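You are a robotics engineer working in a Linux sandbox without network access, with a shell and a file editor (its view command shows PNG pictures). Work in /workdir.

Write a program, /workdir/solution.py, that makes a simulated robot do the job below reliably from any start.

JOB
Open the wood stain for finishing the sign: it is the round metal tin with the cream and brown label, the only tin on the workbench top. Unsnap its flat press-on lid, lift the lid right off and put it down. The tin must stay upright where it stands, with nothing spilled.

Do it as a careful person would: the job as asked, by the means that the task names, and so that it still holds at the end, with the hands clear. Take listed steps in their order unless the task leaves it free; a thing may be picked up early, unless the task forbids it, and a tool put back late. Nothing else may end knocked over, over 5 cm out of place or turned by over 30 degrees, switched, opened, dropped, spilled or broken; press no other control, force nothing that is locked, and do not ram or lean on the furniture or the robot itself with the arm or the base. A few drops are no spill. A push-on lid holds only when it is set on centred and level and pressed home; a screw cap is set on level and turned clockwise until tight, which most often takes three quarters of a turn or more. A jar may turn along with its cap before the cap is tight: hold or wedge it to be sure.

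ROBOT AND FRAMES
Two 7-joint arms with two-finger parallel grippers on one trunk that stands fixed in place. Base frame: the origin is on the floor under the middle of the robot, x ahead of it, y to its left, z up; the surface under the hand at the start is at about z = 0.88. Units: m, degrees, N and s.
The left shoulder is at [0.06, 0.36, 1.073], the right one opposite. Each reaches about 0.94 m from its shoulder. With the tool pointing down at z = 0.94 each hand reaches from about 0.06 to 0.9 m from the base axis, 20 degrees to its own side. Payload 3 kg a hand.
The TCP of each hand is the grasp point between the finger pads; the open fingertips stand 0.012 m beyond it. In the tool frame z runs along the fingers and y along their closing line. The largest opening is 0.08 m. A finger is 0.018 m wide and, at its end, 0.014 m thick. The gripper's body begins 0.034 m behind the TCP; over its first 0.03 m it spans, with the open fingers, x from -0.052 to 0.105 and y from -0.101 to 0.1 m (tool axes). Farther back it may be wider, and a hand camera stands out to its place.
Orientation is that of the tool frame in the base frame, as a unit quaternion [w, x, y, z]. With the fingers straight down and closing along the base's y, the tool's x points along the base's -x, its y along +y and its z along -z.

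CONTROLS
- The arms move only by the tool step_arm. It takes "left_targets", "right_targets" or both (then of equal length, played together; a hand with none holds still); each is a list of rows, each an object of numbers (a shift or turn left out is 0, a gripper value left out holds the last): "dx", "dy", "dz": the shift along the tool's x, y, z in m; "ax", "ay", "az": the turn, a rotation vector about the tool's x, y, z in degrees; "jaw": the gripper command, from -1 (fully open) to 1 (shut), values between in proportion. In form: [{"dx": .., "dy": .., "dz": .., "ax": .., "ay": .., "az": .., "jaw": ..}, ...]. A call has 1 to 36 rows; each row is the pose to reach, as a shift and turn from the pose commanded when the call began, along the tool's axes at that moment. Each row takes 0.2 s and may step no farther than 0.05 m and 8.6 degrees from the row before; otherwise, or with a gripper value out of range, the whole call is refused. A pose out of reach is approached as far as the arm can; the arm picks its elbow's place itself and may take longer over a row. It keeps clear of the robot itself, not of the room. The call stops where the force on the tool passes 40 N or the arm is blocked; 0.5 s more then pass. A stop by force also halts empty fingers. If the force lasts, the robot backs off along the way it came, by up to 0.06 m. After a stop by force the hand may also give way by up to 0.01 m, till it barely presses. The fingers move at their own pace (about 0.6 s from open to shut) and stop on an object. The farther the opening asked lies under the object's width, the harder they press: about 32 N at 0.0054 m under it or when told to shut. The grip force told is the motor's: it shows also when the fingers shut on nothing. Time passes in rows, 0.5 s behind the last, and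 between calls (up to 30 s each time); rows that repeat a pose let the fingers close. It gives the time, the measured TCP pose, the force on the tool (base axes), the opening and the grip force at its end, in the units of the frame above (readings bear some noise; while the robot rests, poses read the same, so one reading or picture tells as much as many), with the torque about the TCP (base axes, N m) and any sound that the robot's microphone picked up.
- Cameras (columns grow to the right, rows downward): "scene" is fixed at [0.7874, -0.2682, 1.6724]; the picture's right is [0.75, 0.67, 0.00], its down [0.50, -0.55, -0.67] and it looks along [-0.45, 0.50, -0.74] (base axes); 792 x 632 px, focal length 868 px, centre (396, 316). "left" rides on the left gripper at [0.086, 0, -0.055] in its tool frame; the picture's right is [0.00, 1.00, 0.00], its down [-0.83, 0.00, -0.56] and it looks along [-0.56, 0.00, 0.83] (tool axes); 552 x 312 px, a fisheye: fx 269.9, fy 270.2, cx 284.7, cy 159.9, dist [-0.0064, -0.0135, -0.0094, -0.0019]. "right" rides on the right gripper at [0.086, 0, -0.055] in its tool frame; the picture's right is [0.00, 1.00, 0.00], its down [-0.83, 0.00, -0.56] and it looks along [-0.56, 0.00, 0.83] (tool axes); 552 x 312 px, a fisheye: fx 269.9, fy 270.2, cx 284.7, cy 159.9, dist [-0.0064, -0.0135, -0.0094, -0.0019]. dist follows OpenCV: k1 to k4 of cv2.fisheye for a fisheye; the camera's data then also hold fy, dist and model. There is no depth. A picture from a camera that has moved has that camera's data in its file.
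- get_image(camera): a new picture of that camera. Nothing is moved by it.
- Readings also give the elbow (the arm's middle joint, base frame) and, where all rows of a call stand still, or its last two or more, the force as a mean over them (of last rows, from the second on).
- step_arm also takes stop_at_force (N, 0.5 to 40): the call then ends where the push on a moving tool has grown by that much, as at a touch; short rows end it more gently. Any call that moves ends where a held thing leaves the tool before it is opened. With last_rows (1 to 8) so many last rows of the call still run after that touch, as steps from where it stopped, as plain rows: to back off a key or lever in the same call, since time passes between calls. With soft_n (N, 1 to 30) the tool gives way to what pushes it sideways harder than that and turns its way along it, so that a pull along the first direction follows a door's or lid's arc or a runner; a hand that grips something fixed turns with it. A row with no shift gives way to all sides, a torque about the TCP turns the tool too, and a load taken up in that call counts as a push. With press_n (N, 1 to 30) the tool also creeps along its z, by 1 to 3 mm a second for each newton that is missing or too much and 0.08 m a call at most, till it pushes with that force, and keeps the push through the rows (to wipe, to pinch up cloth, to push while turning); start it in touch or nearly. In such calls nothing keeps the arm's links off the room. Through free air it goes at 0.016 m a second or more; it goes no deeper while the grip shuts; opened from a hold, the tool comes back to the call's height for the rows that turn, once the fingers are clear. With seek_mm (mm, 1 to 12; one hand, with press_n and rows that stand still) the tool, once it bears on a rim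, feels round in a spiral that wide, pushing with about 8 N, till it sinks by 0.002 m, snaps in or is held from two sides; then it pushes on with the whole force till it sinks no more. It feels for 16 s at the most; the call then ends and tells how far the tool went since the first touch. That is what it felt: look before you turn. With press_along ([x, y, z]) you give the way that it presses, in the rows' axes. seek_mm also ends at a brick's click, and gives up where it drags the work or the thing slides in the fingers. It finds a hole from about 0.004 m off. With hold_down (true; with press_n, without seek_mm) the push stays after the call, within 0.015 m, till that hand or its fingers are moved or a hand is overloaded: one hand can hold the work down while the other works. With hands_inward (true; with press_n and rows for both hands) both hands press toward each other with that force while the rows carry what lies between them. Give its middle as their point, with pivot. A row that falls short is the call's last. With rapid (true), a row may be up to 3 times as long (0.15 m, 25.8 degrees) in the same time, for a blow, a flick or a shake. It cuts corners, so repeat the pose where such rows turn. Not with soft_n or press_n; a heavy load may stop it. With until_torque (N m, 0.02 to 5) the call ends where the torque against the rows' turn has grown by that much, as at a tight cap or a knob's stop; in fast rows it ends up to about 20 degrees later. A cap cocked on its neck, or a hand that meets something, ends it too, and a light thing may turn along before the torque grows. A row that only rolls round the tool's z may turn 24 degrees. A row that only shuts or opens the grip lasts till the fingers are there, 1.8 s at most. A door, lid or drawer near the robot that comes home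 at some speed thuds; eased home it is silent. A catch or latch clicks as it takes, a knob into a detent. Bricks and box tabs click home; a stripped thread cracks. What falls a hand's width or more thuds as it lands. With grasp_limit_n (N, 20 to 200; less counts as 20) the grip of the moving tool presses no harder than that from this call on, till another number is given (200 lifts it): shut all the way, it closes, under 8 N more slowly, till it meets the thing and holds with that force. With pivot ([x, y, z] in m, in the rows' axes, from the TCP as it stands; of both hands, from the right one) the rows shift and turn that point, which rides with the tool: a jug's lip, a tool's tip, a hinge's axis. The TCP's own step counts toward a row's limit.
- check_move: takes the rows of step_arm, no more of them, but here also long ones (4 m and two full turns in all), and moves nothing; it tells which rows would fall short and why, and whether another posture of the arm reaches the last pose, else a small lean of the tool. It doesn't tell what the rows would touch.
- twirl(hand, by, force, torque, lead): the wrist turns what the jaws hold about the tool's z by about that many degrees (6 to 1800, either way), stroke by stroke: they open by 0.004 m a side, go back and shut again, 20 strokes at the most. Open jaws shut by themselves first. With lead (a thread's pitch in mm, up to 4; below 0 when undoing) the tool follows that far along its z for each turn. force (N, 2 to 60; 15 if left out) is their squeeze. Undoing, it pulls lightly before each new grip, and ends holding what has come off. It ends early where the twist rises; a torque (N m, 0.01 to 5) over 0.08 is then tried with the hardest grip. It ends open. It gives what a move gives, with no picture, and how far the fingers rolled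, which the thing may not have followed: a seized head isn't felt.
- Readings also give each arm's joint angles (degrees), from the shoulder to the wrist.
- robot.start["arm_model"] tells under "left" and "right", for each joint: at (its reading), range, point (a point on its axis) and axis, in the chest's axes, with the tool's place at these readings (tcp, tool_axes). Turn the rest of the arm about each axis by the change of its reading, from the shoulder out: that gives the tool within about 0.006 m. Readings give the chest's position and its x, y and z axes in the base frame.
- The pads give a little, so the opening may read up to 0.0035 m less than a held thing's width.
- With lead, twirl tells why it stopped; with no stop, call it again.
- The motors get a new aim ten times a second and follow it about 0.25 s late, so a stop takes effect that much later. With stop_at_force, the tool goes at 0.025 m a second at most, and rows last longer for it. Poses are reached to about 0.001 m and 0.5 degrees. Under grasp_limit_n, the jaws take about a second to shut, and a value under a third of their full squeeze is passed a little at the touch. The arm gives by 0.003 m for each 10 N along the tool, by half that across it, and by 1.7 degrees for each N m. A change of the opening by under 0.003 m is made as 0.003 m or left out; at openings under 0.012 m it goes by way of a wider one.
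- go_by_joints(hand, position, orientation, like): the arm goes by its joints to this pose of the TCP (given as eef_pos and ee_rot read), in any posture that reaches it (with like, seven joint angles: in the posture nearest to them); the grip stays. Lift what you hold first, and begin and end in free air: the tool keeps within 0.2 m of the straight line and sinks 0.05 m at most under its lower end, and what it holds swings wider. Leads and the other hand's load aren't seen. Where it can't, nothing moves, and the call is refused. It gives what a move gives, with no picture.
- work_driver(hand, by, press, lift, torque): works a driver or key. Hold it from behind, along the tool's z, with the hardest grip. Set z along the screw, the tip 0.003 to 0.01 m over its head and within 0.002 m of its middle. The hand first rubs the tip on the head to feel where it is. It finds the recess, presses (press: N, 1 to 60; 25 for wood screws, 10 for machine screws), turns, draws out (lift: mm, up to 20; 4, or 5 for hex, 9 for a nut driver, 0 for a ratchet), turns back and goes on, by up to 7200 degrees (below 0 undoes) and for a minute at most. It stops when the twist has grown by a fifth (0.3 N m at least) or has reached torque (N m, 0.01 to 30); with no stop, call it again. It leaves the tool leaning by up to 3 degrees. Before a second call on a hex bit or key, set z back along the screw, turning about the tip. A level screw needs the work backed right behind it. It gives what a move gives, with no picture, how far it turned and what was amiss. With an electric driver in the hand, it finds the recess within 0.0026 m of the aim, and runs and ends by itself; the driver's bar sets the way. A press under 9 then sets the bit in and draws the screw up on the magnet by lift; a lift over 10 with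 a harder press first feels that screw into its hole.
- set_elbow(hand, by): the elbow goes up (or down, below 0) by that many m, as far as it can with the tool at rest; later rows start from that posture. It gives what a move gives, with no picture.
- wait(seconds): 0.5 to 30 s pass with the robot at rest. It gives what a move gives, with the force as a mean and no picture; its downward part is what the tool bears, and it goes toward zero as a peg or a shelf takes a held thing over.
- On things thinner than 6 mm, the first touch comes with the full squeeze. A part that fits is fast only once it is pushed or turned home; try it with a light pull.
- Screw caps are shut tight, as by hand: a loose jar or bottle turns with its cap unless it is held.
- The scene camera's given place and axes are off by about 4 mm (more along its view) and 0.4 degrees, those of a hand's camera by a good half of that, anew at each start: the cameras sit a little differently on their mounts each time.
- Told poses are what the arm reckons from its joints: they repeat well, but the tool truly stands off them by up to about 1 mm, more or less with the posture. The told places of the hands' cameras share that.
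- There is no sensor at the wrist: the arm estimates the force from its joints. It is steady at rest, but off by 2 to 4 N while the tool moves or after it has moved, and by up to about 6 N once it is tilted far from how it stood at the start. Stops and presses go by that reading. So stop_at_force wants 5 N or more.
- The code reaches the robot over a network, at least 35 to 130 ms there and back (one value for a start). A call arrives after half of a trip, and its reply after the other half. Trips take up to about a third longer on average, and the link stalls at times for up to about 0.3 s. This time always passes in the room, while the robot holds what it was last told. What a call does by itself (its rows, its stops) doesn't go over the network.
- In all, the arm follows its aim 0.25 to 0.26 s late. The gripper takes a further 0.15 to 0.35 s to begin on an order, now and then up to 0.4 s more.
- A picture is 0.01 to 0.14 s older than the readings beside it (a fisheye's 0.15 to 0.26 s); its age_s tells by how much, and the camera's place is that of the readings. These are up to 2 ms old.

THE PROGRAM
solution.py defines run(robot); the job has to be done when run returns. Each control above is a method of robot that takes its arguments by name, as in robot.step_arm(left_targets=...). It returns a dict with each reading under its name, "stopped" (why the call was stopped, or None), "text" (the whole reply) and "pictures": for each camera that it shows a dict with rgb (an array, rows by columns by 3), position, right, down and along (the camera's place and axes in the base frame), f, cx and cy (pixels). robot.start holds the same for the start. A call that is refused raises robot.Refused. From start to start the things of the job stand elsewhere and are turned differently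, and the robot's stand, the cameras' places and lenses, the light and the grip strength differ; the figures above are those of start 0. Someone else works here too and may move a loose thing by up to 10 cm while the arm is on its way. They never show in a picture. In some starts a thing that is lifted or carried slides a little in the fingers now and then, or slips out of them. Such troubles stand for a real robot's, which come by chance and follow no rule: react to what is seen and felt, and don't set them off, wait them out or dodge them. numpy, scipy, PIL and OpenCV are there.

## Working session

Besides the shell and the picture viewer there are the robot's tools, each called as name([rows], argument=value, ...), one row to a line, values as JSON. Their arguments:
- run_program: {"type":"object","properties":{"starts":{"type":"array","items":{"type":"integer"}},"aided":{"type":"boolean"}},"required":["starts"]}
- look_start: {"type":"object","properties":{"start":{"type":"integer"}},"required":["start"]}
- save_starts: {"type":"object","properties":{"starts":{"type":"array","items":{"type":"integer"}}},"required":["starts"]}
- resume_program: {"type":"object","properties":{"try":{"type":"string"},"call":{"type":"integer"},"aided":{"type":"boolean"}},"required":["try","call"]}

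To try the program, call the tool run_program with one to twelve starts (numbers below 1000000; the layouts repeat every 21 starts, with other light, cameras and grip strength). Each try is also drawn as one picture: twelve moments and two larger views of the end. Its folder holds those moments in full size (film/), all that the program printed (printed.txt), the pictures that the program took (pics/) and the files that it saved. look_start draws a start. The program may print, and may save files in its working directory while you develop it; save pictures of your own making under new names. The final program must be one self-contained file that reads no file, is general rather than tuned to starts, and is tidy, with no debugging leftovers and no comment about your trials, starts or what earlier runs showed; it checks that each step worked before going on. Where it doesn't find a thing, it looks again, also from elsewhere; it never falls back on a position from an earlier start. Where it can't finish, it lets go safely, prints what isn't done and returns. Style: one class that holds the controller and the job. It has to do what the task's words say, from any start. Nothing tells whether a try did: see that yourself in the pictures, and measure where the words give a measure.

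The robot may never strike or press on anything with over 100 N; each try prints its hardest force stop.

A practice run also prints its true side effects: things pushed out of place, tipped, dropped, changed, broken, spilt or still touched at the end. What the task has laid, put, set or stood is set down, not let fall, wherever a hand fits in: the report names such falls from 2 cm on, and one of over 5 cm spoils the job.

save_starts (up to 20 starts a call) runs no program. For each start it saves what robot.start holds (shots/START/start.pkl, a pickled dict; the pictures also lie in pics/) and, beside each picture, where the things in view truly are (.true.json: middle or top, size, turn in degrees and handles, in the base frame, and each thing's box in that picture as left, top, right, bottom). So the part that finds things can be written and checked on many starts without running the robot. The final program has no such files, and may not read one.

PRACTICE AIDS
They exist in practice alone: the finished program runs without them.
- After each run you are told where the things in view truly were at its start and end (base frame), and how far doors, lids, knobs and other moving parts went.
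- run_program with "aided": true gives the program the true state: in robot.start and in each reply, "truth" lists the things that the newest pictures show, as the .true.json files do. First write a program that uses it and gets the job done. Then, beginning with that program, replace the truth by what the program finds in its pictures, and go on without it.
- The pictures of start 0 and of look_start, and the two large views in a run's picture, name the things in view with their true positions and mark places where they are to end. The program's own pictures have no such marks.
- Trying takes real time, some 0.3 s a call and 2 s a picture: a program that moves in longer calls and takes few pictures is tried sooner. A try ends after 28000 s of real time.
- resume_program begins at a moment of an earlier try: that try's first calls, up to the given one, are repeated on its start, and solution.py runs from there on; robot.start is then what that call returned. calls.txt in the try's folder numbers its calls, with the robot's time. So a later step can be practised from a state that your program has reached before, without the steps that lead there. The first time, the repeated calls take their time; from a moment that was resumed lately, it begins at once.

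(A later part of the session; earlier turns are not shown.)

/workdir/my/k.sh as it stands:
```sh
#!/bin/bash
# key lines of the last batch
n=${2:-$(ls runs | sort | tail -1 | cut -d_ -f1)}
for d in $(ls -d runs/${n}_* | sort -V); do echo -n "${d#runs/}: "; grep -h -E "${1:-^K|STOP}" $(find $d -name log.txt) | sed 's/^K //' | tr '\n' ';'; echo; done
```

run_program(starts=[1008,1009,1010,1011,1012,1013,1014,1015,1016,1017,1018,1019])

```text
start 1008: the program ran to its end; ended at 85 s after 53 calls; force stops 0; side effects: none; picture: runs/056_start1008/film.png
truly, at the start (base frame, m): wood stain tin middle [0.541, 0.048, 0.938], turned -9.0 degrees; lid middle [0.541, 0.048, 0.999], turned -9.0 degrees; pencil middle [0.57, -0.15, 0.884], turned -78.0 degrees; double-sided sign middle [0.683, 0.401, 0.886], turned -88.0 degrees; index card middle [0.63, -0.39, 0.881], turned -86.0 degrees
truly, at the end (base frame, m): wood stain tin middle [0.541, 0.048, 0.938], turned -11.0 degrees; pencil middle [0.57, -0.15, 0.884], turned -78.0 degrees; lid middle [0.55, -0.291, 0.882], turned -12.0 degrees; index card middle [0.63, -0.39, 0.881], turned -86.0 degrees; double-sided sign middle [0.683, 0.401, 0.886], turned -88.0 degrees; paint brush middle [0.72, 0.039, 0.888], turned -95.0 degrees
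truly, parts that move: vice jaw slides from 0 (shut) to 80 (open) mm: -0 at the start, -0 to -0 on the way, -0 at the end; vice screw bar turns from 0 (shut) to 200 (open) degrees: -0 at the start, -0 to -0 on the way, -0 at the end; right workbench drawer slides from 0 (shut) to 385 (open) mm: 0 at the start, 0 to 0 on the way, 0 at the end; left workbench drawer slides from 0 (shut) to 385 (open) mm: 0 at the start, 0 to 0 on the way, 0 at the end
Done: the tin stands open and its lid lies on the bench.

start 1009: the program ran to its end; ended at 83 s after 52 calls; force stops 0; side effects: none; picture: runs/056_start1009/film.png
truly, at the start (base frame, m): wood stain tin middle [0.527, -0.036, 0.938], turned 175.0 degrees; lid middle [0.527, -0.036, 0.999], turned 175.0 degrees; pencil middle [0.57, -0.2, 0.884], turned -78.0 degrees; index card middle [0.63, -0.44, 0.881], turned -86.0 degrees; paint brush middle [0.72, -0.047, 0.888], turned -95.0 degrees; double-sided sign middle [0.683, 0.315, 0.886], turned -88.0 degrees; rubber stamp middle [0.77, -0.44, 0.919], turned -90.0 degrees; stirring rod middle [0.8, -0.047, 0.883], turned -85.0 degrees
truly, at the end (base frame, m): wood stain tin middle [0.529, -0.038, 0.938], turned 169.0 degrees; pencil middle [0.57, -0.2, 0.884], turned -78.0 degrees; lid middle [0.545, -0.342, 0.882], turned 169.0 degrees; double-sided sign middle [0.683, 0.315, 0.886], turned -88.0 degrees; paint brush middle [0.72, -0.047, 0.888], turned -95.0 degrees; index card middle [0.63, -0.44, 0.881], turned -86.0 degrees
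truly, parts that move: left workbench drawer slides from 0 (shut) to 385 (open) mm: 0 at the start, 0 to 0 on the way, 0 at the end; vice jaw slides from 0 (shut) to 80 (open) mm: -0 at the start, -0 to -0 on the way, -0 at the end; vice screw bar turns from 0 (shut) to 200 (open) degrees: -0 at the start, -0 to -0 on the way, -0 at the end; right workbench drawer slides from 0 (shut) to 385 (open) mm: 0 at the start, 0 to 0 on the way, 0 at the end
Done: the tin stands open and its lid lies on the bench.

start 1010: the program ran to its end; ended at 87 s after 53 calls; force stops 0; side effects: none; picture: runs/056_start1010/film.png
truly, at the start (base frame, m): wood stain tin middle [0.527, 0.08, 0.938], turned 99.0 degrees; pencil middle [0.57, -0.2, 0.884], turned -78.0 degrees; double-sided sign middle [0.683, 0.277, 0.886], turned -88.0 degrees; lid middle [0.527, 0.08, 0.999], turned 99.0 degrees; paint brush middle [0.72, -0.085, 0.888], turned -95.0 degrees; vice jaw middle [0.485, 0.62, 0.95], slid to -0.0 (shut 0.0, open 0.08); index card middle [0.63, -0.44, 0.881], turned -86.0 degrees; stirring rod middle [0.8, -0.085, 0.883], turned -85.0 degrees; vice screw bar middle [0.41, 0.62, 0.926], turned to -0.0 degrees (shut 0.0, open 200.0); rubber stamp middle [0.77, -0.44, 0.919], turned -90.0 degrees; paper cup middle [0.95, -0.145, 0.936], turned 0.0 degrees
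truly, at the end (base frame, m): wood stain tin middle [0.529, 0.08, 0.938], turned 101.0 degrees; pencil middle [0.57, -0.2, 0.884], turned -78.0 degrees; lid middle [0.548, -0.336, 0.882], turned 101.0 degrees; double-sided sign middle [0.683, 0.277, 0.886], turned -88.0 degrees; paint brush middle [0.72, -0.085, 0.888], turned -95.0 degrees; index card middle [0.63, -0.44, 0.881], turned -86.0 degrees
truly, parts that move: vice jaw slides from 0 (shut) to 80 (open) mm: -0 at the start, -0 to -0 on the way, -0 at the end; vice screw bar turns from 0 (shut) to 200 (open) degrees: -0 at the start, -0 to -0 on the way, -0 at the end; left workbench drawer slides from 0 (shut) to 385 (open) mm: 0 at the start, 0 to 0 on the way, 0 at the end; right workbench drawer slides from 0 (shut) to 385 (open) mm: 0 at the start, 0 to 0 on the way, 0 at the end
Done: the tin stands open and its lid lies on the bench.

start 1011: the program ran to its end; ended at 95 s after 58 calls; force stops 0; side effects: none; picture: runs/056_start1011/film.png
truly, at the start (base frame, m): wood stain tin middle [0.65, -0.057, 0.938], turned 0.0 degrees; lid middle [0.65, -0.057, 0.999], turned 0.0 degrees; pencil middle [0.57, -0.25, 0.884], turned -78.0 degrees; paint brush middle [0.72, -0.217, 0.888], turned -95.0 degrees; stirring rod middle [0.8, -0.217, 0.883], turned -85.0 degrees; index card middle [0.63, -0.49, 0.881], turned -86.0 degrees; rubber stamp middle [0.77, -0.49, 0.919], turned -90.0 degrees; double-sided sign middle [0.683, 0.145, 0.886], turned -88.0 degrees; paper cup middle [0.95, -0.277, 0.936], turned 0.0 degrees; right workbench drawer middle [0.667, -0.379, 0.759], slid to 0.0 (shut 0.0, open 0.385)
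truly, at the end (base frame, m): wood stain tin middle [0.65, -0.058, 0.938], turned 0.0 degrees; pencil middle [0.57, -0.25, 0.884], turned -78.0 degrees; lid middle [0.574, 0.325, 0.882], turned -71.0 degrees; double-sided sign middle [0.683, 0.145, 0.886], turned -88.0 degrees; paint brush middle [0.72, -0.217, 0.888], turned -95.0 degrees
truly, parts that move: right workbench drawer slides from 0 (shut) to 385 (open) mm: 0 at the start, 0 to 0 on the way, 0 at the end; vice jaw slides from 0 (shut) to 80 (open) mm: -0 at the start, -0 to -0 on the way, -0 at the end; vice screw bar turns from 0 (shut) to 200 (open) degrees: -0 at the start, -0 to -0 on the way, -0 at the end; left workbench drawer slides from 0 (shut) to 385 (open) mm: 0 at the start, 0 to 0 on the way, 0 at the end
Done: the tin stands open and its lid lies on the bench.

start 1012: the program ran to its end; ended at 86 s after 53 calls; force stops 0; side effects: none; picture: runs/056_start1012/film.png
truly, at the start (base frame, m): wood stain tin middle [0.599, -0.029, 0.938], turned -36.0 degrees; lid middle [0.599, -0.029, 0.999], turned -36.0 degrees; pencil middle [0.57, -0.2, 0.884], turned -78.0 degrees; double-sided sign middle [0.761, 0.222, 0.886], turned -88.0 degrees; index card middle [0.63, -0.44, 0.881], turned -86.0 degrees; paint brush middle [0.798, -0.14, 0.888], turned -95.0 degrees; rubber stamp middle [0.77, -0.44, 0.919], turned -90.0 degrees; stirring rod middle [0.878, -0.14, 0.883], turned -85.0 degrees; vice jaw middle [0.485, 0.62, 0.95], slid to -0.0 (shut 0.0, open 0.08)
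truly, at the end (base frame, m): wood stain tin middle [0.6, -0.031, 0.938], turned -34.0 degrees; pencil middle [0.57, -0.2, 0.884], turned -78.0 degrees; lid middle [0.58, 0.269, 0.882], turned -34.0 degrees; double-sided sign middle [0.761, 0.222, 0.886], turned -88.0 degrees; index card middle [0.63, -0.44, 0.881], turned -86.0 degrees
truly, parts that move: vice jaw slides from 0 (shut) to 80 (open) mm: -0 at the start, -0 to -0 on the way, -0 at the end; vice screw bar turns from 0 (shut) to 200 (open) degrees: -0 at the start, -0 to -0 on the way, -0 at the end; right workbench drawer slides from 0 (shut) to 385 (open) mm: 0 at the start, 0 to 0 on the way, 0 at the end; left workbench drawer slides from 0 (shut) to 385 (open) mm: 0 at the start, 0 to 0 on the way, 0 at the end
Done: the tin stands open and its lid lies on the bench.

start 1013: the program ran to its end; ended at 91 s after 54 calls; force stops 0; side effects: none; picture: runs/056_start1013/film.png
truly, at the start (base frame, m): wood stain tin middle [0.626, 0.063, 0.938], turned 75.0 degrees; lid middle [0.626, 0.063, 0.999], turned 75.0 degrees; pencil middle [0.57, -0.15, 0.884], turned -78.0 degrees; double-sided sign middle [0.738, 0.272, 0.886], turned -88.0 degrees; index card middle [0.63, -0.39, 0.881], turned -86.0 degrees; paint brush middle [0.775, -0.09, 0.888], turned -95.0 degrees; rubber stamp middle [0.77, -0.39, 0.919], turned -90.0 degrees; vice jaw middle [0.485, 0.67, 0.95], slid to -0.0 (shut 0.0, open 0.08)
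truly, at the end (base frame, m): wood stain tin middle [0.629, 0.064, 0.938], turned 78.0 degrees; pencil middle [0.57, -0.15, 0.884], turned -78.0 degrees; lid middle [0.545, -0.293, 0.882], turned 94.0 degrees; index card middle [0.63, -0.39, 0.881], turned -86.0 degrees; double-sided sign middle [0.738, 0.272, 0.886], turned -88.0 degrees; paint brush middle [0.775, -0.09, 0.888], turned -95.0 degrees
truly, parts that move: vice jaw slides from 0 (shut) to 80 (open) mm: -0 at the start, -0 to -0 on the way, -0 at the end; vice screw bar turns from 0 (shut) to 200 (open) degrees: -0 at the start, -0 to -0 on the way, -0 at the end; left workbench drawer slides from 0 (shut) to 385 (open) mm: 0 at the start, 0 to 0 on the way, 0 at the end; right workbench drawer slides from 0 (shut) to 385 (open) mm: 0 at the start, 0 to 0 on the way, 0 at the end
Done: the tin stands open and its lid lies on the bench.

start 1014: the program ran to its end; ended at 84 s after 53 calls; force stops 0; side effects: none; picture: runs/056_start1014/film.png
truly, at the start (base frame, m): wood stain tin middle [0.554, 0.023, 0.938], turned -38.0 degrees; lid middle [0.554, 0.023, 0.999], turned -38.0 degrees; pencil middle [0.57, -0.2, 0.884], turned -78.0 degrees; paint brush middle [0.72, -0.073, 0.888], turned -95.0 degrees; stirring rod middle [0.8, -0.073, 0.883], turned -85.0 degrees; paper cup middle [0.95, -0.133, 0.936], turned 0.0 degrees; index card middle [0.63, -0.44, 0.881], turned -86.0 degrees; rubber stamp middle [0.77, -0.44, 0.919], turned -90.0 degrees; double-sided sign middle [0.683, 0.289, 0.886], turned -88.0 degrees; right workbench drawer middle [0.667, -0.329, 0.759], slid to 0.0 (shut 0.0, open 0.385); funnel middle [0.98, -0.37, 0.942], turned 0.0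 degrees
truly, at the end (base frame, m): wood stain tin middle [0.556, 0.023, 0.938], turned -34.0 degrees; pencil middle [0.57, -0.2, 0.884], turned -78.0 degrees; lid middle [0.545, -0.338, 0.882], turned -34.0 degrees; double-sided sign middle [0.683, 0.289, 0.886], turned -88.0 degrees; paint brush middle [0.72, -0.073, 0.888], turned -95.0 degrees; index card middle [0.63, -0.44, 0.881], turned -86.0 degrees
truly, parts that move: right workbench drawer slides from 0 (shut) to 385 (open) mm: 0 at the start, 0 to 0 on the way, 0 at the end; left workbench drawer slides from 0 (shut) to 385 (open) mm: 0 at the start, 0 to 0 on the way, 0 at the end; vice jaw slides from 0 (shut) to 80 (open) mm: -0 at the start, -0 to -0 on the way, -0 at the end; vice screw bar turns from 0 (shut) to 200 (open) degrees: -0 at the start, -0 to -0 on the way, -0 at the end
Done: the tin stands open and its lid lies on the bench.

start 1015: the program ran to its end; ended at 90 s after 55 calls; force stops 0; side effects: none; picture: runs/056_start1015/film.png
truly, at the start (base frame, m): wood stain tin middle [0.65, -0.083, 0.938], turned 0.0 degrees; lid middle [0.65, -0.083, 0.999], turned 0.0 degrees; pencil middle [0.57, -0.25, 0.884], turned -78.0 degrees; double-sided sign middle [0.683, 0.119, 0.886], turned -88.0 degrees; paint brush middle [0.72, -0.243, 0.888], turned -95.0 degrees; index card middle [0.63, -0.49, 0.881], turned -86.0 degrees
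truly, at the end (base frame, m): wood stain tin middle [0.65, -0.086, 0.938], turned -1.0 degrees; pencil middle [0.57, -0.25, 0.884], turned -78.0 degrees; lid middle [0.594, 0.311, 0.882], turned -41.0 degrees; double-sided sign middle [0.683, 0.119, 0.886], turned -88.0 degrees; paint brush middle [0.72, -0.243, 0.888], turned -95.0 degrees
truly, parts that move: right workbench drawer slides from 0 (shut) to 385 (open) mm: 0 at the start, 0 to 0 on the way, 0 at the end; left workbench drawer slides from 0 (shut) to 385 (open) mm: 0 at the start, 0 to 0 on the way, 0 at the end; vice jaw slides from 0 (shut) to 80 (open) mm: -0 at the start, -0 to -0 on the way, -0 at the end; vice screw bar turns from 0 (shut) to 200 (open) degrees: -0 at the start, -0 to -0 on the way, -0 at the end
Done: the tin stands open and its lid lies on the bench.

start 1016: the program ran to its end; ended at 86 s after 54 calls; force stops 0; side effects: none; picture: runs/056_start1016/film.png
truly, at the start (base frame, m): wood stain tin middle [0.6, 0.007, 0.938], turned 8.0 degrees; lid middle [0.6, 0.007, 0.999], turned 8.0 degrees; pencil middle [0.57, -0.2, 0.884], turned -78.0 degrees; index card middle [0.63, -0.44, 0.881], turned -86.0 degrees; double-sided sign middle [0.683, 0.301, 0.886], turned -88.0 degrees; rubber stamp middle [0.77, -0.44, 0.919], turned -90.0 degrees; paint brush middle [0.72, -0.061, 0.888], turned -95.0 degrees; stirring rod middle [0.8, -0.061, 0.883], turned -85.0 degrees
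truly, at the end (base frame, m): wood stain tin middle [0.6, 0.006, 0.938], turned 11.0 degrees; pencil middle [0.57, -0.2, 0.884], turned -78.0 degrees; lid middle [0.545, -0.341, 0.882], turned 11.0 degrees; double-sided sign middle [0.683, 0.301, 0.886], turned -88.0 degrees; paint brush middle [0.72, -0.061, 0.888], turned -95.0 degrees; index card middle [0.63, -0.44, 0.881], turned -86.0 degrees
truly, parts that move: vice jaw slides from 0 (shut) to 80 (open) mm: -0 at the start, -0 to -0 on the way, -0 at the end; vice screw bar turns from 0 (shut) to 200 (open) degrees: -0 at the start, -0 to -0 on the way, -0 at the end; left workbench drawer slides from 0 (shut) to 385 (open) mm: 0 at the start, 0 to 0 on the way, 0 at the end; right workbench drawer slides from 0 (shut) to 385 (open) mm: 0 at the start, 0 to 0 on the way, 0 at the end
Done: the tin stands open and its lid lies on the bench.

start 1017: the program ran to its end; ended at 87 s after 52 calls; force stops 0; side effects: none; picture: runs/056_start1017/film.png
truly, at the start (base frame, m): wood stain tin middle [0.586, 0.084, 0.938], turned 123.0 degrees; lid middle [0.586, 0.084, 0.999], turned 123.0 degrees; vice jaw middle [0.485, 0.57, 0.95], slid to -0.0 (shut 0.0, open 0.08); pencil middle [0.57, -0.25, 0.884], turned -78.0 degrees; double-sided sign middle [0.683, 0.285, 0.886], turned -88.0 degrees; paint brush middle [0.72, -0.077, 0.888], turned -95.0 degrees; vice screw bar middle [0.41, 0.57, 0.926], turned to -0.0 degrees (shut 0.0, open 200.0); stirring rod middle [0.8, -0.077, 0.883], turned -85.0 degrees; paper cup middle [0.95, -0.137, 0.936], turned 0.0 degrees; index card middle [0.63, -0.49, 0.881], turned -86.0 degrees; rubber stamp middle [0.77, -0.49, 0.919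], turned -90.0 degrees
truly, at the end (base frame, m): wood stain tin middle [0.586, 0.085, 0.938], turned 123.0 degrees; pencil middle [0.57, -0.25, 0.884], turned -78.0 degrees; lid middle [0.654, -0.263, 0.882], turned 139.0 degrees; double-sided sign middle [0.683, 0.285, 0.886], turned -88.0 degrees; paint brush middle [0.72, -0.077, 0.888], turned -95.0 degrees
truly, parts that move: vice jaw slides from 0 (shut) to 80 (open) mm: -0 at the start, -0 to -0 on the way, -0 at the end; vice screw bar turns from 0 (shut) to 200 (open) degrees: -0 at the start, -0 to -0 on the way, -0 at the end; left workbench drawer slides from 0 (shut) to 385 (open) mm: 0 at the start, 0 to 0 on the way, 0 at the end; right workbench drawer slides from 0 (shut) to 385 (open) mm: 0 at the start, 0 to 0 on the way, 0 at the end
Done: the tin stands open and its lid lies on the bench.

start 1018: the program ran to its end; ended at 88 s after 54 calls; force stops 0; side effects: none; picture: runs/056_start1018/film.png
truly, at the start (base frame, m): wood stain tin middle [0.601, -0.077, 0.938], turned -168.0 degrees; lid middle [0.601, -0.077, 0.999], turned -168.0 degrees; double-sided sign middle [0.733, 0.344, 0.886], turned -88.0 degrees; pencil middle [0.62, -0.25, 0.884], turned -78.0 degrees; paint brush middle [0.77, -0.018, 0.888], turned -95.0 degrees; stirring rod middle [0.85, -0.018, 0.883], turned -85.0 degrees; left workbench drawer middle [0.717, 0.279, 0.759], slid to 0.0 (shut 0.0, open 0.385); index card middle [0.68, -0.49, 0.881], turned -86.0 degrees; vice jaw middle [0.535, 0.57, 0.95], slid to -0.0 (shut 0.0, open 0.08)
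truly, at the end (base frame, m): wood stain tin middle [0.6, -0.078, 0.938], turned -169.0 degrees; lid middle [0.587, 0.184, 0.882], turned -139.0 degrees; pencil middle [0.62, -0.25, 0.884], turned -78.0 degrees; double-sided sign middle [0.733, 0.344, 0.886], turned -88.0 degrees
truly, parts that move: left workbench drawer slides from 0 (shut) to 385 (open) mm: 0 at the start, 0 to 0 on the way, 0 at the end; vice jaw slides from 0 (shut) to 80 (open) mm: -0 at the start, -0 to -0 on the way, -0 at the end; right workbench drawer slides from 0 (shut) to 385 (open) mm: 0 at the start, 0 to 0 on the way, 0 at the end; vice screw bar turns from 0 (shut) to 200 (open) degrees: -0 at the start, -0 to -0 on the way, -0 at the end
Done: the tin stands open and its lid lies on the bench.

start 1019: the program ran to its end; ended at 87 s after 55 calls; force stops 0; side effects: none; picture: runs/056_start1019/film.png
truly, at the start (base frame, m): wood stain tin middle [0.645, 0.016, 0.938], turned -163.0 degrees; lid middle [0.645, 0.016, 0.999], turned -163.0 degrees; pencil middle [0.62, -0.2, 0.884], turned -78.0 degrees; index card middle [0.68, -0.44, 0.881], turned -86.0 degrees
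truly, at the end (base frame, m): wood stain tin middle [0.646, 0.017, 0.938], turned -157.0 degrees; pencil middle [0.62, -0.2, 0.884], turned -78.0 degrees; lid middle [0.608, 0.274, 0.882], turned -176.0 degrees
truly, parts that move: left workbench drawer slides from 0 (shut) to 385 (open) mm: 0 at the start, 0 to 0 on the way, 0 at the end; right workbench drawer slides from 0 (shut) to 385 (open) mm: 0 at the start, 0 to 0 on the way, 0 at the end; vice jaw slides from 0 (shut) to 80 (open) mm: -0 at the start, -0 to -0 on the way, -0 at the end; vice screw bar turns from 0 (shut) to 200 (open) degrees: -0 at the start, -0 to -0 on the way, -0 at the end
Done: the tin stands open and its lid lies on the bench.
```

```bash
cd /workdir && bash my/k.sh | cut -c1-200; cmp <(cat my/sol.py my/dbg.py) solution.py && echo same
```

```text
056_start1008: touch True 1001.7;loc  ;seat True 0.0;drive True P o10;clamp True h43.3 H14;lift True ;down True [ 550. -290.] 0;Done: the tin stands open and its lid lies on the bench.;
056_start1009: touch True 1001.3;loc  ;seat True 0.0;drive True P o8;clamp True h44.5 H18;lift True ;down True [ 545. -340.] 0;Done: the tin stands open and its lid lies on the bench.;
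056_start1010: touch True 1001.5;loc  ;seat True 0.0;drive True P o10;clamp True h43.7 H16;lift True ;down True [ 545. -335.] 0;Done: the tin stands open and its lid lies on the bench.;
056_start1011: touch True 1001.3;loc  ;seat True 11.0;drive True P o12;clamp True h44.6 H11;lift True ;down True [575. 325.] -60;Done: the tin stands open and its lid lies on the bench.;
056_start1012: touch True 1001.3;loc  ;seat True 0.0;drive True P o10;clamp True h42.4 H13;lift True ;down True [580. 270.] 0;Done: the tin stands open and its lid lies on the bench.;
056_start1013: touch True 1001.3;loc  ;seat True 0.0;drive True P o12;clamp True h44.3 H12;lift True ;down True [ 545. -290.] 15;Done: the tin stands open and its lid lies on the bench.;
056_start1014: touch True 1001.3;loc  ;seat True 0.0;drive True P o10;clamp True h44.4 H13;lift True ;down True [ 545. -340.] 0;Done: the tin stands open and its lid lies on the bench.;
056_start1015: touch True 1001.0;loc  ;seat True 11.0;drive True P o10;clamp True h45.5 H15;lift True ;down True [595. 310.] -30;Done: the tin stands open and its lid lies on the bench.;
056_start1016: touch True 1001.5;loc  ;seat True 0.0;drive True P o12;clamp True h46.2 H17;lift True ;down True [ 550. -340.] 0;Done: the tin stands open and its lid lies on the bench.;
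056_start1017: touch True 1001.2;loc  ;seat True 0.0;drive True P o8;clamp True h42.8 H13;lift True ;down True [ 655. -260.] 15;Done: the tin stands open and its lid lies on the bench.;
056_start1018: touch True 1001.7;loc  ;seat True 0.0;drive True P o12;clamp True h44.2 H14;lift True ;down True [590. 185.] 30;Done: the tin stands open and its lid lies on the bench.;
056_start1019: touch True 1001.1;loc  ;seat True -11.0;drive True P o12;clamp True h42.2 H10;lift True ;down True [610. 275.] -30;Done: the tin stands open and its lid lies on the bench.;
same
```

View /workdir/runs/056_start1017/film.png

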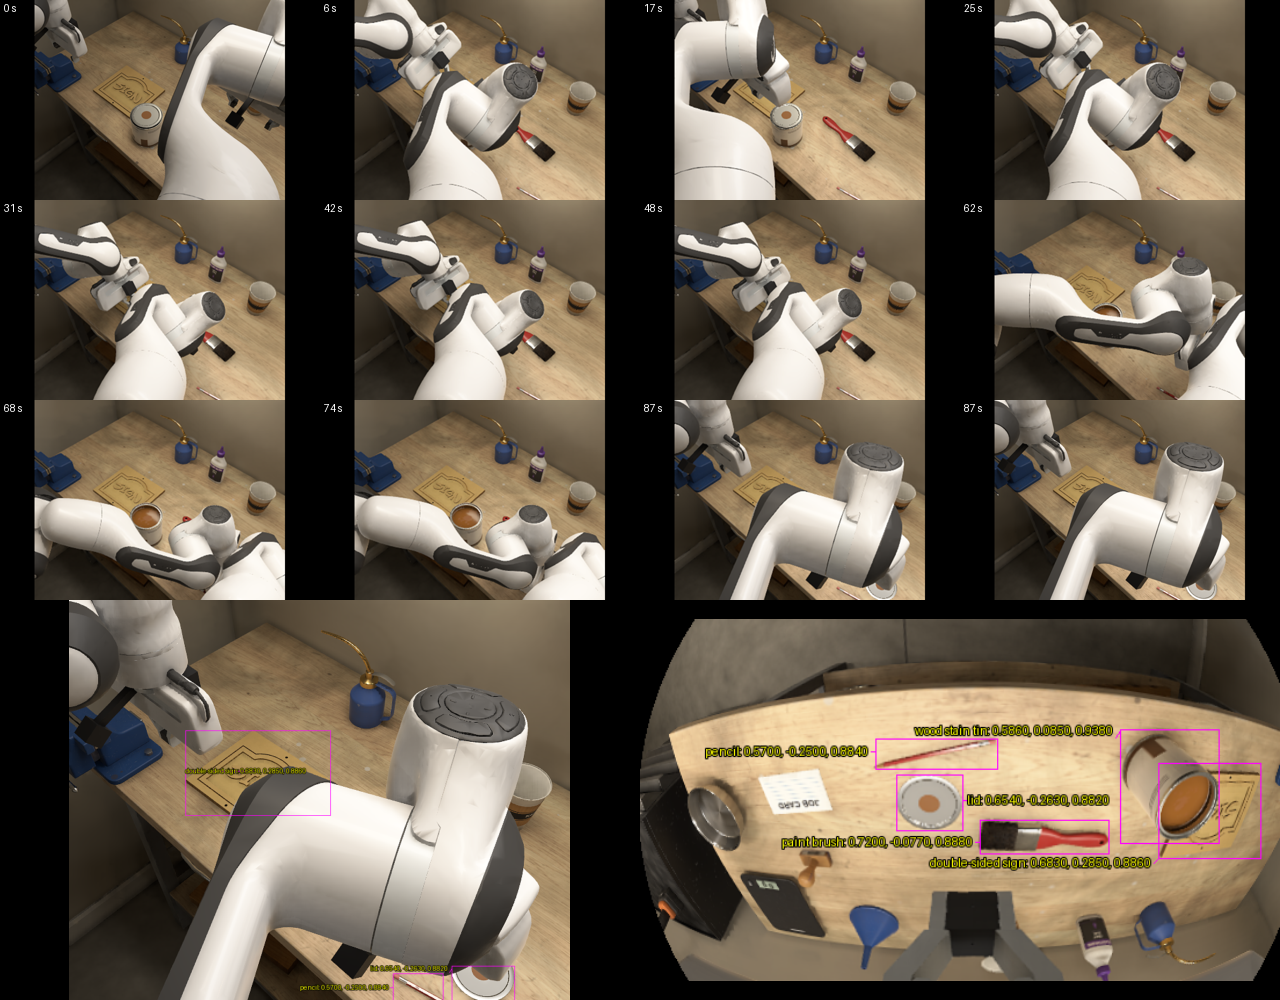

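```bash
cd /workdir && cp my/sol.py solution.py && cp my/sol.py my/sol_v11.py && python -c "import solution" && grep -n "open(\|print(\|truth\|imwrite\|^class " solution.py; wc -l solution.py
```

```text
53:class TinOpener:
666:            print("Done: the tin stands open and its lid lies on the bench.")
668:            print("Not done:", reason)
676 solution.py
```

run_program(starts=[1020,1021,1022,1023,1024,1025,1026,1027,1028,1029,1030,1031])

```text
start 1020: the program ran to its end; ended at 85 s after 53 calls; force stops 0; side effects: none; picture: runs/057_start1020/film.png
truly, at the start (base frame, m): wood stain tin middle [0.609, -0.032, 0.938], turned 178.0 degrees; lid middle [0.609, -0.032, 0.999], turned 178.0 degrees; double-sided sign middle [0.683, 0.171, 0.886], turned -88.0 degrees; pencil middle [0.57, -0.2, 0.884], turned -78.0 degrees; paint brush middle [0.72, -0.191, 0.888], turned -95.0 degrees; index card middle [0.63, -0.44, 0.881], turned -86.0 degrees; rubber stamp middle [0.77, -0.44, 0.919], turned -90.0 degrees; stirring rod middle [0.8, -0.191, 0.883], turned -85.0 degrees
truly, at the end (base frame, m): wood stain tin middle [0.609, -0.033, 0.938], turned 179.0 degrees; pencil middle [0.57, -0.2, 0.884], turned -78.0 degrees; lid middle [0.542, -0.339, 0.882], turned 169.0 degrees; double-sided sign middle [0.683, 0.171, 0.886], turned -88.0 degrees; paint brush middle [0.72, -0.191, 0.888], turned -95.0 degrees; index card middle [0.63, -0.44, 0.881], turned -86.0 degrees
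truly, parts that move: vice jaw slides from 0 (shut) to 80 (open) mm: -0 at the start, -0 to -0 on the way, -0 at the end; vice screw bar turns from 0 (shut) to 200 (open) degrees: -0 at the start, -0 to -0 on the way, -0 at the end; right workbench drawer slides from 0 (shut) to 385 (open) mm: 0 at the start, 0 to 0 on the way, 0 at the end; left workbench drawer slides from 0 (shut) to 385 (open) mm: 0 at the start, 0 to 0 on the way, 0 at the end
Done: the tin stands open and its lid lies on the bench.

start 1021: the program ran to its end; ended at 86 s after 54 calls; force stops 0; side effects: none; picture: runs/057_start1021/film.png
truly, at the start (base frame, m): wood stain tin middle [0.595, -0.003, 0.938], turned -4.0 degrees; lid middle [0.595, -0.003, 0.999], turned -4.0 degrees; pencil middle [0.57, -0.2, 0.884], turned -78.0 degrees; double-sided sign middle [0.683, 0.313, 0.886], turned -88.0 degrees; paint brush middle [0.72, -0.049, 0.888], turned -95.0 degrees; index card middle [0.63, -0.44, 0.881], turned -86.0 degrees
truly, at the end (base frame, m): wood stain tin middle [0.595, -0.004, 0.938], turned -1.0 degrees; pencil middle [0.57, -0.2, 0.884], turned -78.0 degrees; lid middle [0.543, -0.334, 0.882], turned -11.0 degrees; double-sided sign middle [0.683, 0.313, 0.886], turned -88.0 degrees; paint brush middle [0.72, -0.049, 0.888], turned -95.0 degrees; index card middle [0.63, -0.44, 0.881], turned -86.0 degrees
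truly, parts that move: right workbench drawer slides from 0 (shut) to 385 (open) mm: 0 at the start, 0 to 0 on the way, 0 at the end; left workbench drawer slides from 0 (shut) to 385 (open) mm: 0 at the start, 0 to 0 on the way, 0 at the end; vice jaw slides from 0 (shut) to 80 (open) mm: -0 at the start, -0 to -0 on the way, -0 at the end; vice screw bar turns from 0 (shut) to 200 (open) degrees: -0 at the start, -0 to -0 on the way, -0 at the end
Done: the tin stands open and its lid lies on the bench.

start 1022: the program ran to its end; ended at 88 s after 53 calls; force stops 0; side effects: none; picture: runs/057_start1022/film.png
truly, at the start (base frame, m): wood stain tin middle [0.643, 0.032, 0.938], turned -175.0 degrees; lid middle [0.643, 0.032, 0.999], turned -175.0 degrees; double-sided sign middle [0.733, 0.276, 0.886], turned -88.0 degrees; pencil middle [0.62, -0.2, 0.884], turned -78.0 degrees; vice jaw middle [0.535, 0.62, 0.95], slid to -0.0 (shut 0.0, open 0.08); vice screw bar middle [0.46, 0.62, 0.926], turned to -0.0 degrees (shut 0.0, open 200.0); paint brush middle [0.77, -0.086, 0.888], turned -95.0 degrees; left workbench drawer middle [0.717, 0.329, 0.759], slid to 0.0 (shut 0.0, open 0.385); index card middle [0.68, -0.44, 0.881], turned -86.0 degrees; stirring rod middle [0.85, -0.086, 0.883], turned -85.0 degrees
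truly, at the end (base frame, m): wood stain tin middle [0.643, 0.032, 0.938], turned -170.0 degrees; pencil middle [0.62, -0.2, 0.884], turned -78.0 degrees; lid middle [0.593, -0.332, 0.882], turned -154.0 degrees; double-sided sign middle [0.733, 0.276, 0.886], turned -88.0 degrees; paint brush middle [0.77, -0.086, 0.888], turned -95.0 degrees
truly, parts that move: vice jaw slides from 0 (shut) to 80 (open) mm: -0 at the start, -0 to -0 on the way, -0 at the end; vice screw bar turns from 0 (shut) to 200 (open) degrees: -0 at the start, -0 to -0 on the way, -0 at the end; left workbench drawer slides from 0 (shut) to 385 (open) mm: 0 at the start, 0 to 0 on the way, 0 at the end; right workbench drawer slides from 0 (shut) to 385 (open) mm: 0 at the start, 0 to 0 on the way, 0 at the end
Done: the tin stands open and its lid lies on the bench.

start 1023: the program ran to its end; ended at 90 s after 55 calls; force stops 0; side effects: none; picture: runs/057_start1023/film.png
truly, at the start (base frame, m): wood stain tin middle [0.606, 0.077, 0.938], turned 72.0 degrees; lid middle [0.606, 0.077, 0.999], turned 72.0 degrees; pencil middle [0.57, -0.25, 0.884], turned -78.0 degrees; double-sided sign middle [0.683, 0.286, 0.886], turned -88.0 degrees; paint brush middle [0.72, -0.076, 0.888], turned -95.0 degrees; vice jaw middle [0.485, 0.57, 0.95], slid to -0.0 (shut 0.0, open 0.08); vice screw bar middle [0.41, 0.57, 0.926], turned to -0.0 degrees (shut 0.0, open 200.0); stirring rod middle [0.8, -0.076, 0.883], turned -85.0 degrees
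truly, at the end (base frame, m): wood stain tin middle [0.608, 0.078, 0.938], turned 78.0 degrees; pencil middle [0.57, -0.25, 0.884], turned -78.0 degrees; lid middle [0.539, -0.377, 0.882], turned 94.0 degrees; double-sided sign middle [0.683, 0.286, 0.886], turned -88.0 degrees; paint brush middle [0.72, -0.076, 0.888], turned -95.0 degrees
truly, parts that move: vice jaw slides from 0 (shut) to 80 (open) mm: -0 at the start, -0 to -0 on the way, -0 at the end; vice screw bar turns from 0 (shut) to 200 (open) degrees: -0 at the start, -0 to -0 on the way, -0 at the end; left workbench drawer slides from 0 (shut) to 385 (open) mm: 0 at the start, 0 to 0 on the way, 0 at the end; right workbench drawer slides from 0 (shut) to 385 (open) mm: 0 at the start, 0 to 0 on the way, 0 at the end
Done: the tin stands open and its lid lies on the bench.

start 1024: the program ran to its end; ended at 87 s after 53 calls; force stops 0; side effects: none; picture: runs/057_start1024/film.png
truly, at the start (base frame, m): wood stain tin middle [0.649, 0.106, 0.938], turned -99.0 degrees; lid middle [0.649, 0.106, 0.999], turned -99.0 degrees; double-sided sign middle [0.733, 0.449, 0.886], turned -88.0 degrees; pencil middle [0.62, -0.15, 0.884], turned -78.0 degrees; paint brush middle [0.77, 0.087, 0.888], turned -95.0 degrees; vice jaw middle [0.535, 0.67, 0.95], slid to -0.0 (shut 0.0, open 0.08); left workbench drawer middle [0.717, 0.379, 0.759], slid to 0.0 (shut 0.0, open 0.385); vice screw bar middle [0.46, 0.67, 0.926], turned to -0.0 degrees (shut 0.0, open 200.0); stirring rod middle [0.85, 0.087, 0.883], turned -85.0 degrees
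truly, at the end (base frame, m): wood stain tin middle [0.649, 0.106, 0.938], turned -100.0 degrees; lid middle [0.596, -0.287, 0.882], turned -101.0 degrees; pencil middle [0.62, -0.15, 0.884], turned -78.0 degrees; index card middle [0.68, -0.39, 0.881], turned -86.0 degrees
truly, parts that move: vice jaw slides from 0 (shut) to 80 (open) mm: -0 at the start, -0 to -0 on the way, -0 at the end; left workbench drawer slides from 0 (shut) to 385 (open) mm: 0 at the start, 0 to 0 on the way, 0 at the end; vice screw bar turns from 0 (shut) to 200 (open) degrees: -0 at the start, -0 to -0 on the way, -0 at the end; right workbench drawer slides from 0 (shut) to 385 (open) mm: 0 at the start, 0 to 0 on the way, 0 at the end; kitchen scale tare button slides from 0 (shut) to 2 (open) mm: -0 at the start, -0 to -0 on the way, -0 at the end
Done: the tin stands open and its lid lies on the bench.

start 1025: the program ran to its end; ended at 85 s after 49 calls; force stops 0; side effects: none; picture: runs/057_start1025/film.png
truly, at the start (base frame, m): wood stain tin middle [0.866, 0.011, 0.938], turned -45.0 degrees; index card middle [0.559, -0.332, 0.881], turned -131.0 degrees; pencil middle [0.686, -0.12, 0.884], turned -123.0 degrees; rubber stamp middle [0.658, -0.431, 0.919], turned -135.0 degrees; paint brush middle [0.803, -0.152, 0.888], turned -140.0 degrees; lid middle [0.866, 0.011, 0.999], turned -45.0 degrees
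truly, at the end (base frame, m): wood stain tin middle [0.865, 0.013, 0.938], turned -47.0 degrees; lid middle [0.558, -0.213, 0.882], turned -25.0 degrees; index card middle [0.559, -0.335, 0.881], turned -133.0 degrees; pencil middle [0.686, -0.12, 0.884], turned -123.0 degrees; rubber stamp middle [0.658, -0.431, 0.919], turned -135.0 degrees; steel parts dish middle [0.438, -0.495, 0.901], turned -45.0 degrees
truly, parts that move: right workbench drawer slides from 0 (shut) to 385 (open) mm: 0 at the start, 0 to 0 on the way, 0 at the end; kitchen scale tare button slides from 0 (shut) to 2 (open) mm: -0 at the start, -0 to -0 on the way, -0 at the end
Done: the tin stands open and its lid lies on the bench.

start 1026: the program ran to its end; ended at 84 s after 53 calls; force stops 0; side effects: none; picture: runs/057_start1026/film.png
truly, at the start (base frame, m): wood stain tin middle [0.583, -0.041, 0.938], turned 179.0 degrees; lid middle [0.583, -0.041, 0.999], turned 179.0 degrees; pencil middle [0.57, -0.25, 0.884], turned -78.0 degrees; double-sided sign middle [0.683, 0.258, 0.886], turned -88.0 degrees; paint brush middle [0.72, -0.104, 0.888], turned -95.0 degrees; index card middle [0.63, -0.49, 0.881], turned -86.0 degrees; vice jaw middle [0.485, 0.57, 0.95], slid to -0.0 (shut 0.0, open 0.08); stirring rod middle [0.8, -0.104, 0.883], turned -85.0 degrees
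truly, at the end (base frame, m): wood stain tin middle [0.583, -0.042, 0.938], turned 179.0 degrees; pencil middle [0.57, -0.25, 0.884], turned -78.0 degrees; lid middle [0.539, -0.381, 0.882], turned -176.0 degrees; double-sided sign middle [0.683, 0.258, 0.886], turned -88.0 degrees; paint brush middle [0.72, -0.104, 0.888], turned -95.0 degrees
truly, parts that move: vice jaw slides from 0 (shut) to 80 (open) mm: -0 at the start, -0 to -0 on the way, -0 at the end; vice screw bar turns from 0 (shut) to 200 (open) degrees: -0 at the start, -0 to -0 on the way, -0 at the end
Done: the tin stands open and its lid lies on the bench.

start 1027: the program ran to its end; ended at 86 s after 53 calls; force stops 0; side effects: none; picture: runs/057_start1027/film.png
truly, at the start (base frame, m): wood stain tin middle [0.581, 0.07, 0.938], turned 0.0 degrees; lid middle [0.581, 0.07, 0.999], turned 0.0 degrees; double-sided sign middle [0.614, 0.272, 0.886], turned -88.0 degrees; pencil middle [0.57, -0.15, 0.884], turned -78.0 degrees; paint brush middle [0.651, -0.09, 0.888], turned -95.0 degrees; stirring rod middle [0.731, -0.09, 0.883], turned -85.0 degrees; paper cup middle [0.881, -0.15, 0.936], turned 0.0 degrees; index card middle [0.63, -0.39, 0.881], turned -86.0 degrees; rubber stamp middle [0.77, -0.39, 0.919], turned -90.0 degrees; vice jaw middle [0.485, 0.67, 0.95], slid to -0.0 (shut 0.0, open 0.08); right workbench drawer middle [0.667, -0.279, 0.759], slid to 0.0 (shut 0.0, open 0.385)
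truly, at the end (base frame, m): wood stain tin middle [0.58, 0.07, 0.938], turned 0.0 degrees; pencil middle [0.57, -0.15, 0.884], turned -78.0 degrees; double-sided sign middle [0.614, 0.272, 0.886], turned -88.0 degrees; lid middle [0.532, -0.362, 0.882], turned 11.0 degrees; paint brush middle [0.651, -0.09, 0.888], turned -95.0 degrees; index card middle [0.63, -0.39, 0.881], turned -86.0 degrees; stirring rod middle [0.731, -0.09, 0.883], turned -85.0 degrees
truly, parts that move: vice jaw slides from 0 (shut) to 80 (open) mm: -0 at the start, -0 to -0 on the way, -0 at the end; right workbench drawer slides from 0 (shut) to 385 (open) mm: 0 at the start, 0 to 0 on the way, 0 at the end; vice screw bar turns from 0 (shut) to 200 (open) degrees: -0 at the start, -0 to -0 on the way, -0 at the end; left workbench drawer slides from 0 (shut) to 385 (open) mm: 0 at the start, 0 to 0 on the way, 0 at the end; kitchen scale tare button slides from 0 (shut) to 2 (open) mm: -0 at the start, -0 to -0 on the way, -0 at the end
Done: the tin stands open and its lid lies on the bench.

start 1028: the program ran to its end; ended at 87 s after 53 calls; force stops 0; side effects: none; picture: runs/057_start1028/film.png
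truly, at the start (base frame, m): wood stain tin middle [0.578, 0.02, 0.938], turned 0.0 degrees; lid middle [0.578, 0.02, 0.999], turned 0.0 degrees; double-sided sign middle [0.611, 0.222, 0.886], turned -88.0 degrees; pencil middle [0.57, -0.2, 0.884], turned -78.0 degrees; paint brush middle [0.648, -0.14, 0.888], turned -95.0 degrees; stirring rod middle [0.728, -0.14, 0.883], turned -85.0 degrees; index card middle [0.63, -0.44, 0.881], turned -86.0 degrees; rubber stamp middle [0.77, -0.44, 0.919], turned -90.0 degrees; paper cup middle [0.878, -0.2, 0.936], turned 0.0 degrees; left workbench drawer middle [0.667, 0.329, 0.759], slid to 0.0 (shut 0.0, open 0.385)
truly, at the end (base frame, m): wood stain tin middle [0.578, 0.02, 0.938], turned 1.0 degrees; pencil middle [0.57, -0.2, 0.884], turned -78.0 degrees; double-sided sign middle [0.611, 0.222, 0.886], turned -88.0 degrees; lid middle [0.543, -0.333, 0.882], turned 11.0 degrees; paint brush middle [0.648, -0.14, 0.888], turned -95.0 degrees; stirring rod middle [0.728, -0.14, 0.883], turned -85.0 degrees; index card middle [0.63, -0.44, 0.881], turned -86.0 degrees
truly, parts that move: left workbench drawer slides from 0 (shut) to 385 (open) mm: 0 at the start, 0 to 0 on the way, 0 at the end; vice jaw slides from 0 (shut) to 80 (open) mm: -0 at the start, -0 to -0 on the way, -0 at the end; vice screw bar turns from 0 (shut) to 200 (open) degrees: -0 at the start, -0 to -0 on the way, -0 at the end; right workbench drawer slides from 0 (shut) to 385 (open) mm: 0 at the start, 0 to 0 on the way, 0 at the end
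Done: the tin stands open and its lid lies on the bench.

start 1029: the program ran to its end; ended at 83 s after 52 calls; force stops 0; side effects: none; picture: runs/057_start1029/film.png
truly, at the start (base frame, m): wood stain tin middle [0.541, 0.048, 0.938], turned -9.0 degrees; lid middle [0.541, 0.048, 0.999], turned -9.0 degrees; pencil middle [0.57, -0.15, 0.884], turned -78.0 degrees; double-sided sign middle [0.683, 0.401, 0.886], turned -88.0 degrees; index card middle [0.63, -0.39, 0.881], turned -86.0 degrees; paint brush middle [0.72, 0.039, 0.888], turned -95.0 degrees; rubber stamp middle [0.77, -0.39, 0.919], turned -90.0 degrees; left workbench drawer middle [0.667, 0.379, 0.759], slid to 0.0 (shut 0.0, open 0.385); vice jaw middle [0.485, 0.67, 0.95], slid to -0.0 (shut 0.0, open 0.08)
truly, at the end (base frame, m): wood stain tin middle [0.541, 0.05, 0.938], turned -10.0 degrees; pencil middle [0.57, -0.15, 0.884], turned -78.0 degrees; lid middle [0.54, -0.283, 0.882], turned -11.0 degrees; index card middle [0.63, -0.39, 0.881], turned -86.0 degrees; double-sided sign middle [0.683, 0.401, 0.886], turned -88.0 degrees; paint brush middle [0.72, 0.039, 0.888], turned -95.0 degrees
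truly, parts that move: left workbench drawer slides from 0 (shut) to 385 (open) mm: 0 at the start, 0 to 0 on the way, 0 at the end; vice jaw slides from 0 (shut) to 80 (open) mm: -0 at the start, -0 to -0 on the way, -0 at the end; vice screw bar turns from 0 (shut) to 200 (open) degrees: -0 at the start, -0 to -0 on the way, -0 at the end
Done: the tin stands open and its lid lies on the bench.

start 1030: the program ran to its end; ended at 86 s after 52 calls; force stops 0; side effects: none; picture: runs/057_start1030/film.png
truly, at the start (base frame, m): wood stain tin middle [0.527, -0.036, 0.938], turned 175.0 degrees; lid middle [0.527, -0.036, 0.999], turned 175.0 degrees; pencil middle [0.57, -0.2, 0.884], turned -78.0 degrees; double-sided sign middle [0.683, 0.315, 0.886], turned -88.0 degrees; paint brush middle [0.72, -0.047, 0.888], turned -95.0 degrees; index card middle [0.63, -0.44, 0.881], turned -86.0 degrees; rubber stamp middle [0.77, -0.44, 0.919], turned -90.0 degrees; stirring rod middle [0.8, -0.047, 0.883], turned -85.0 degrees; left workbench drawer middle [0.667, 0.329, 0.759], slid to 0.0 (shut 0.0, open 0.385)
truly, at the end (base frame, m): wood stain tin middle [0.527, -0.036, 0.938], turned 169.0 degrees; pencil middle [0.57, -0.2, 0.884], turned -78.0 degrees; lid middle [0.543, -0.342, 0.882], turned 168.0 degrees; double-sided sign middle [0.683, 0.315, 0.886], turned -88.0 degrees; paint brush middle [0.72, -0.047, 0.888], turned -95.0 degrees; index card middle [0.63, -0.44, 0.881], turned -86.0 degrees
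truly, parts that move: left workbench drawer slides from 0 (shut) to 385 (open) mm: 0 at the start, 0 to 0 on the way, 0 at the end; vice screw bar turns from 0 (shut) to 200 (open) degrees: -0 at the start, -0 to -0 on the way, -0 at the end; vice jaw slides from 0 (shut) to 80 (open) mm: -0 at the start, -0 to -0 on the way, -0 at the end; right workbench drawer slides from 0 (shut) to 385 (open) mm: 0 at the start, 0 to 0 on the way, 0 at the end
Done: the tin stands open and its lid lies on the bench.

start 1031: the program ran to its end; ended at 92 s after 54 calls; force stops 0; side effects: none; picture: runs/057_start1031/film.png
truly, at the start (base frame, m): wood stain tin middle [0.527, 0.08, 0.938], turned 99.0 degrees; lid middle [0.527, 0.08, 0.999], turned 99.0 degrees; double-sided sign middle [0.683, 0.277, 0.886], turned -88.0 degrees; pencil middle [0.57, -0.2, 0.884], turned -78.0 degrees; paint brush middle [0.72, -0.085, 0.888], turned -95.0 degrees; stirring rod middle [0.8, -0.085, 0.883], turned -85.0 degrees; vice jaw middle [0.485, 0.62, 0.95], slid to -0.0 (shut 0.0, open 0.08)
truly, at the end (base frame, m): wood stain tin middle [0.527, 0.079, 0.938], turned 100.0 degrees; pencil middle [0.57, -0.2, 0.884], turned -78.0 degrees; lid middle [0.544, -0.341, 0.882], turned 101.0 degrees; double-sided sign middle [0.683, 0.277, 0.886], turned -88.0 degrees; paint brush middle [0.72, -0.085, 0.888], turned -95.0 degrees; index card middle [0.63, -0.44, 0.881], turned -86.0 degrees
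truly, parts that move: vice jaw slides from 0 (shut) to 80 (open) mm: -0 at the start, -0 to -0 on the way, -0 at the end; left workbench drawer slides from 0 (shut) to 385 (open) mm: 0 at the start, 0 to 0 on the way, 0 at the end; vice screw bar turns from 0 (shut) to 200 (open) degrees: -0 at the start, -0 to -0 on the way, -0 at the end; right workbench drawer slides from 0 (shut) to 385 (open) mm: 0 at the start, 0 to 0 on the way, 0 at the end
Done: the tin stands open and its lid lies on the bench.
```

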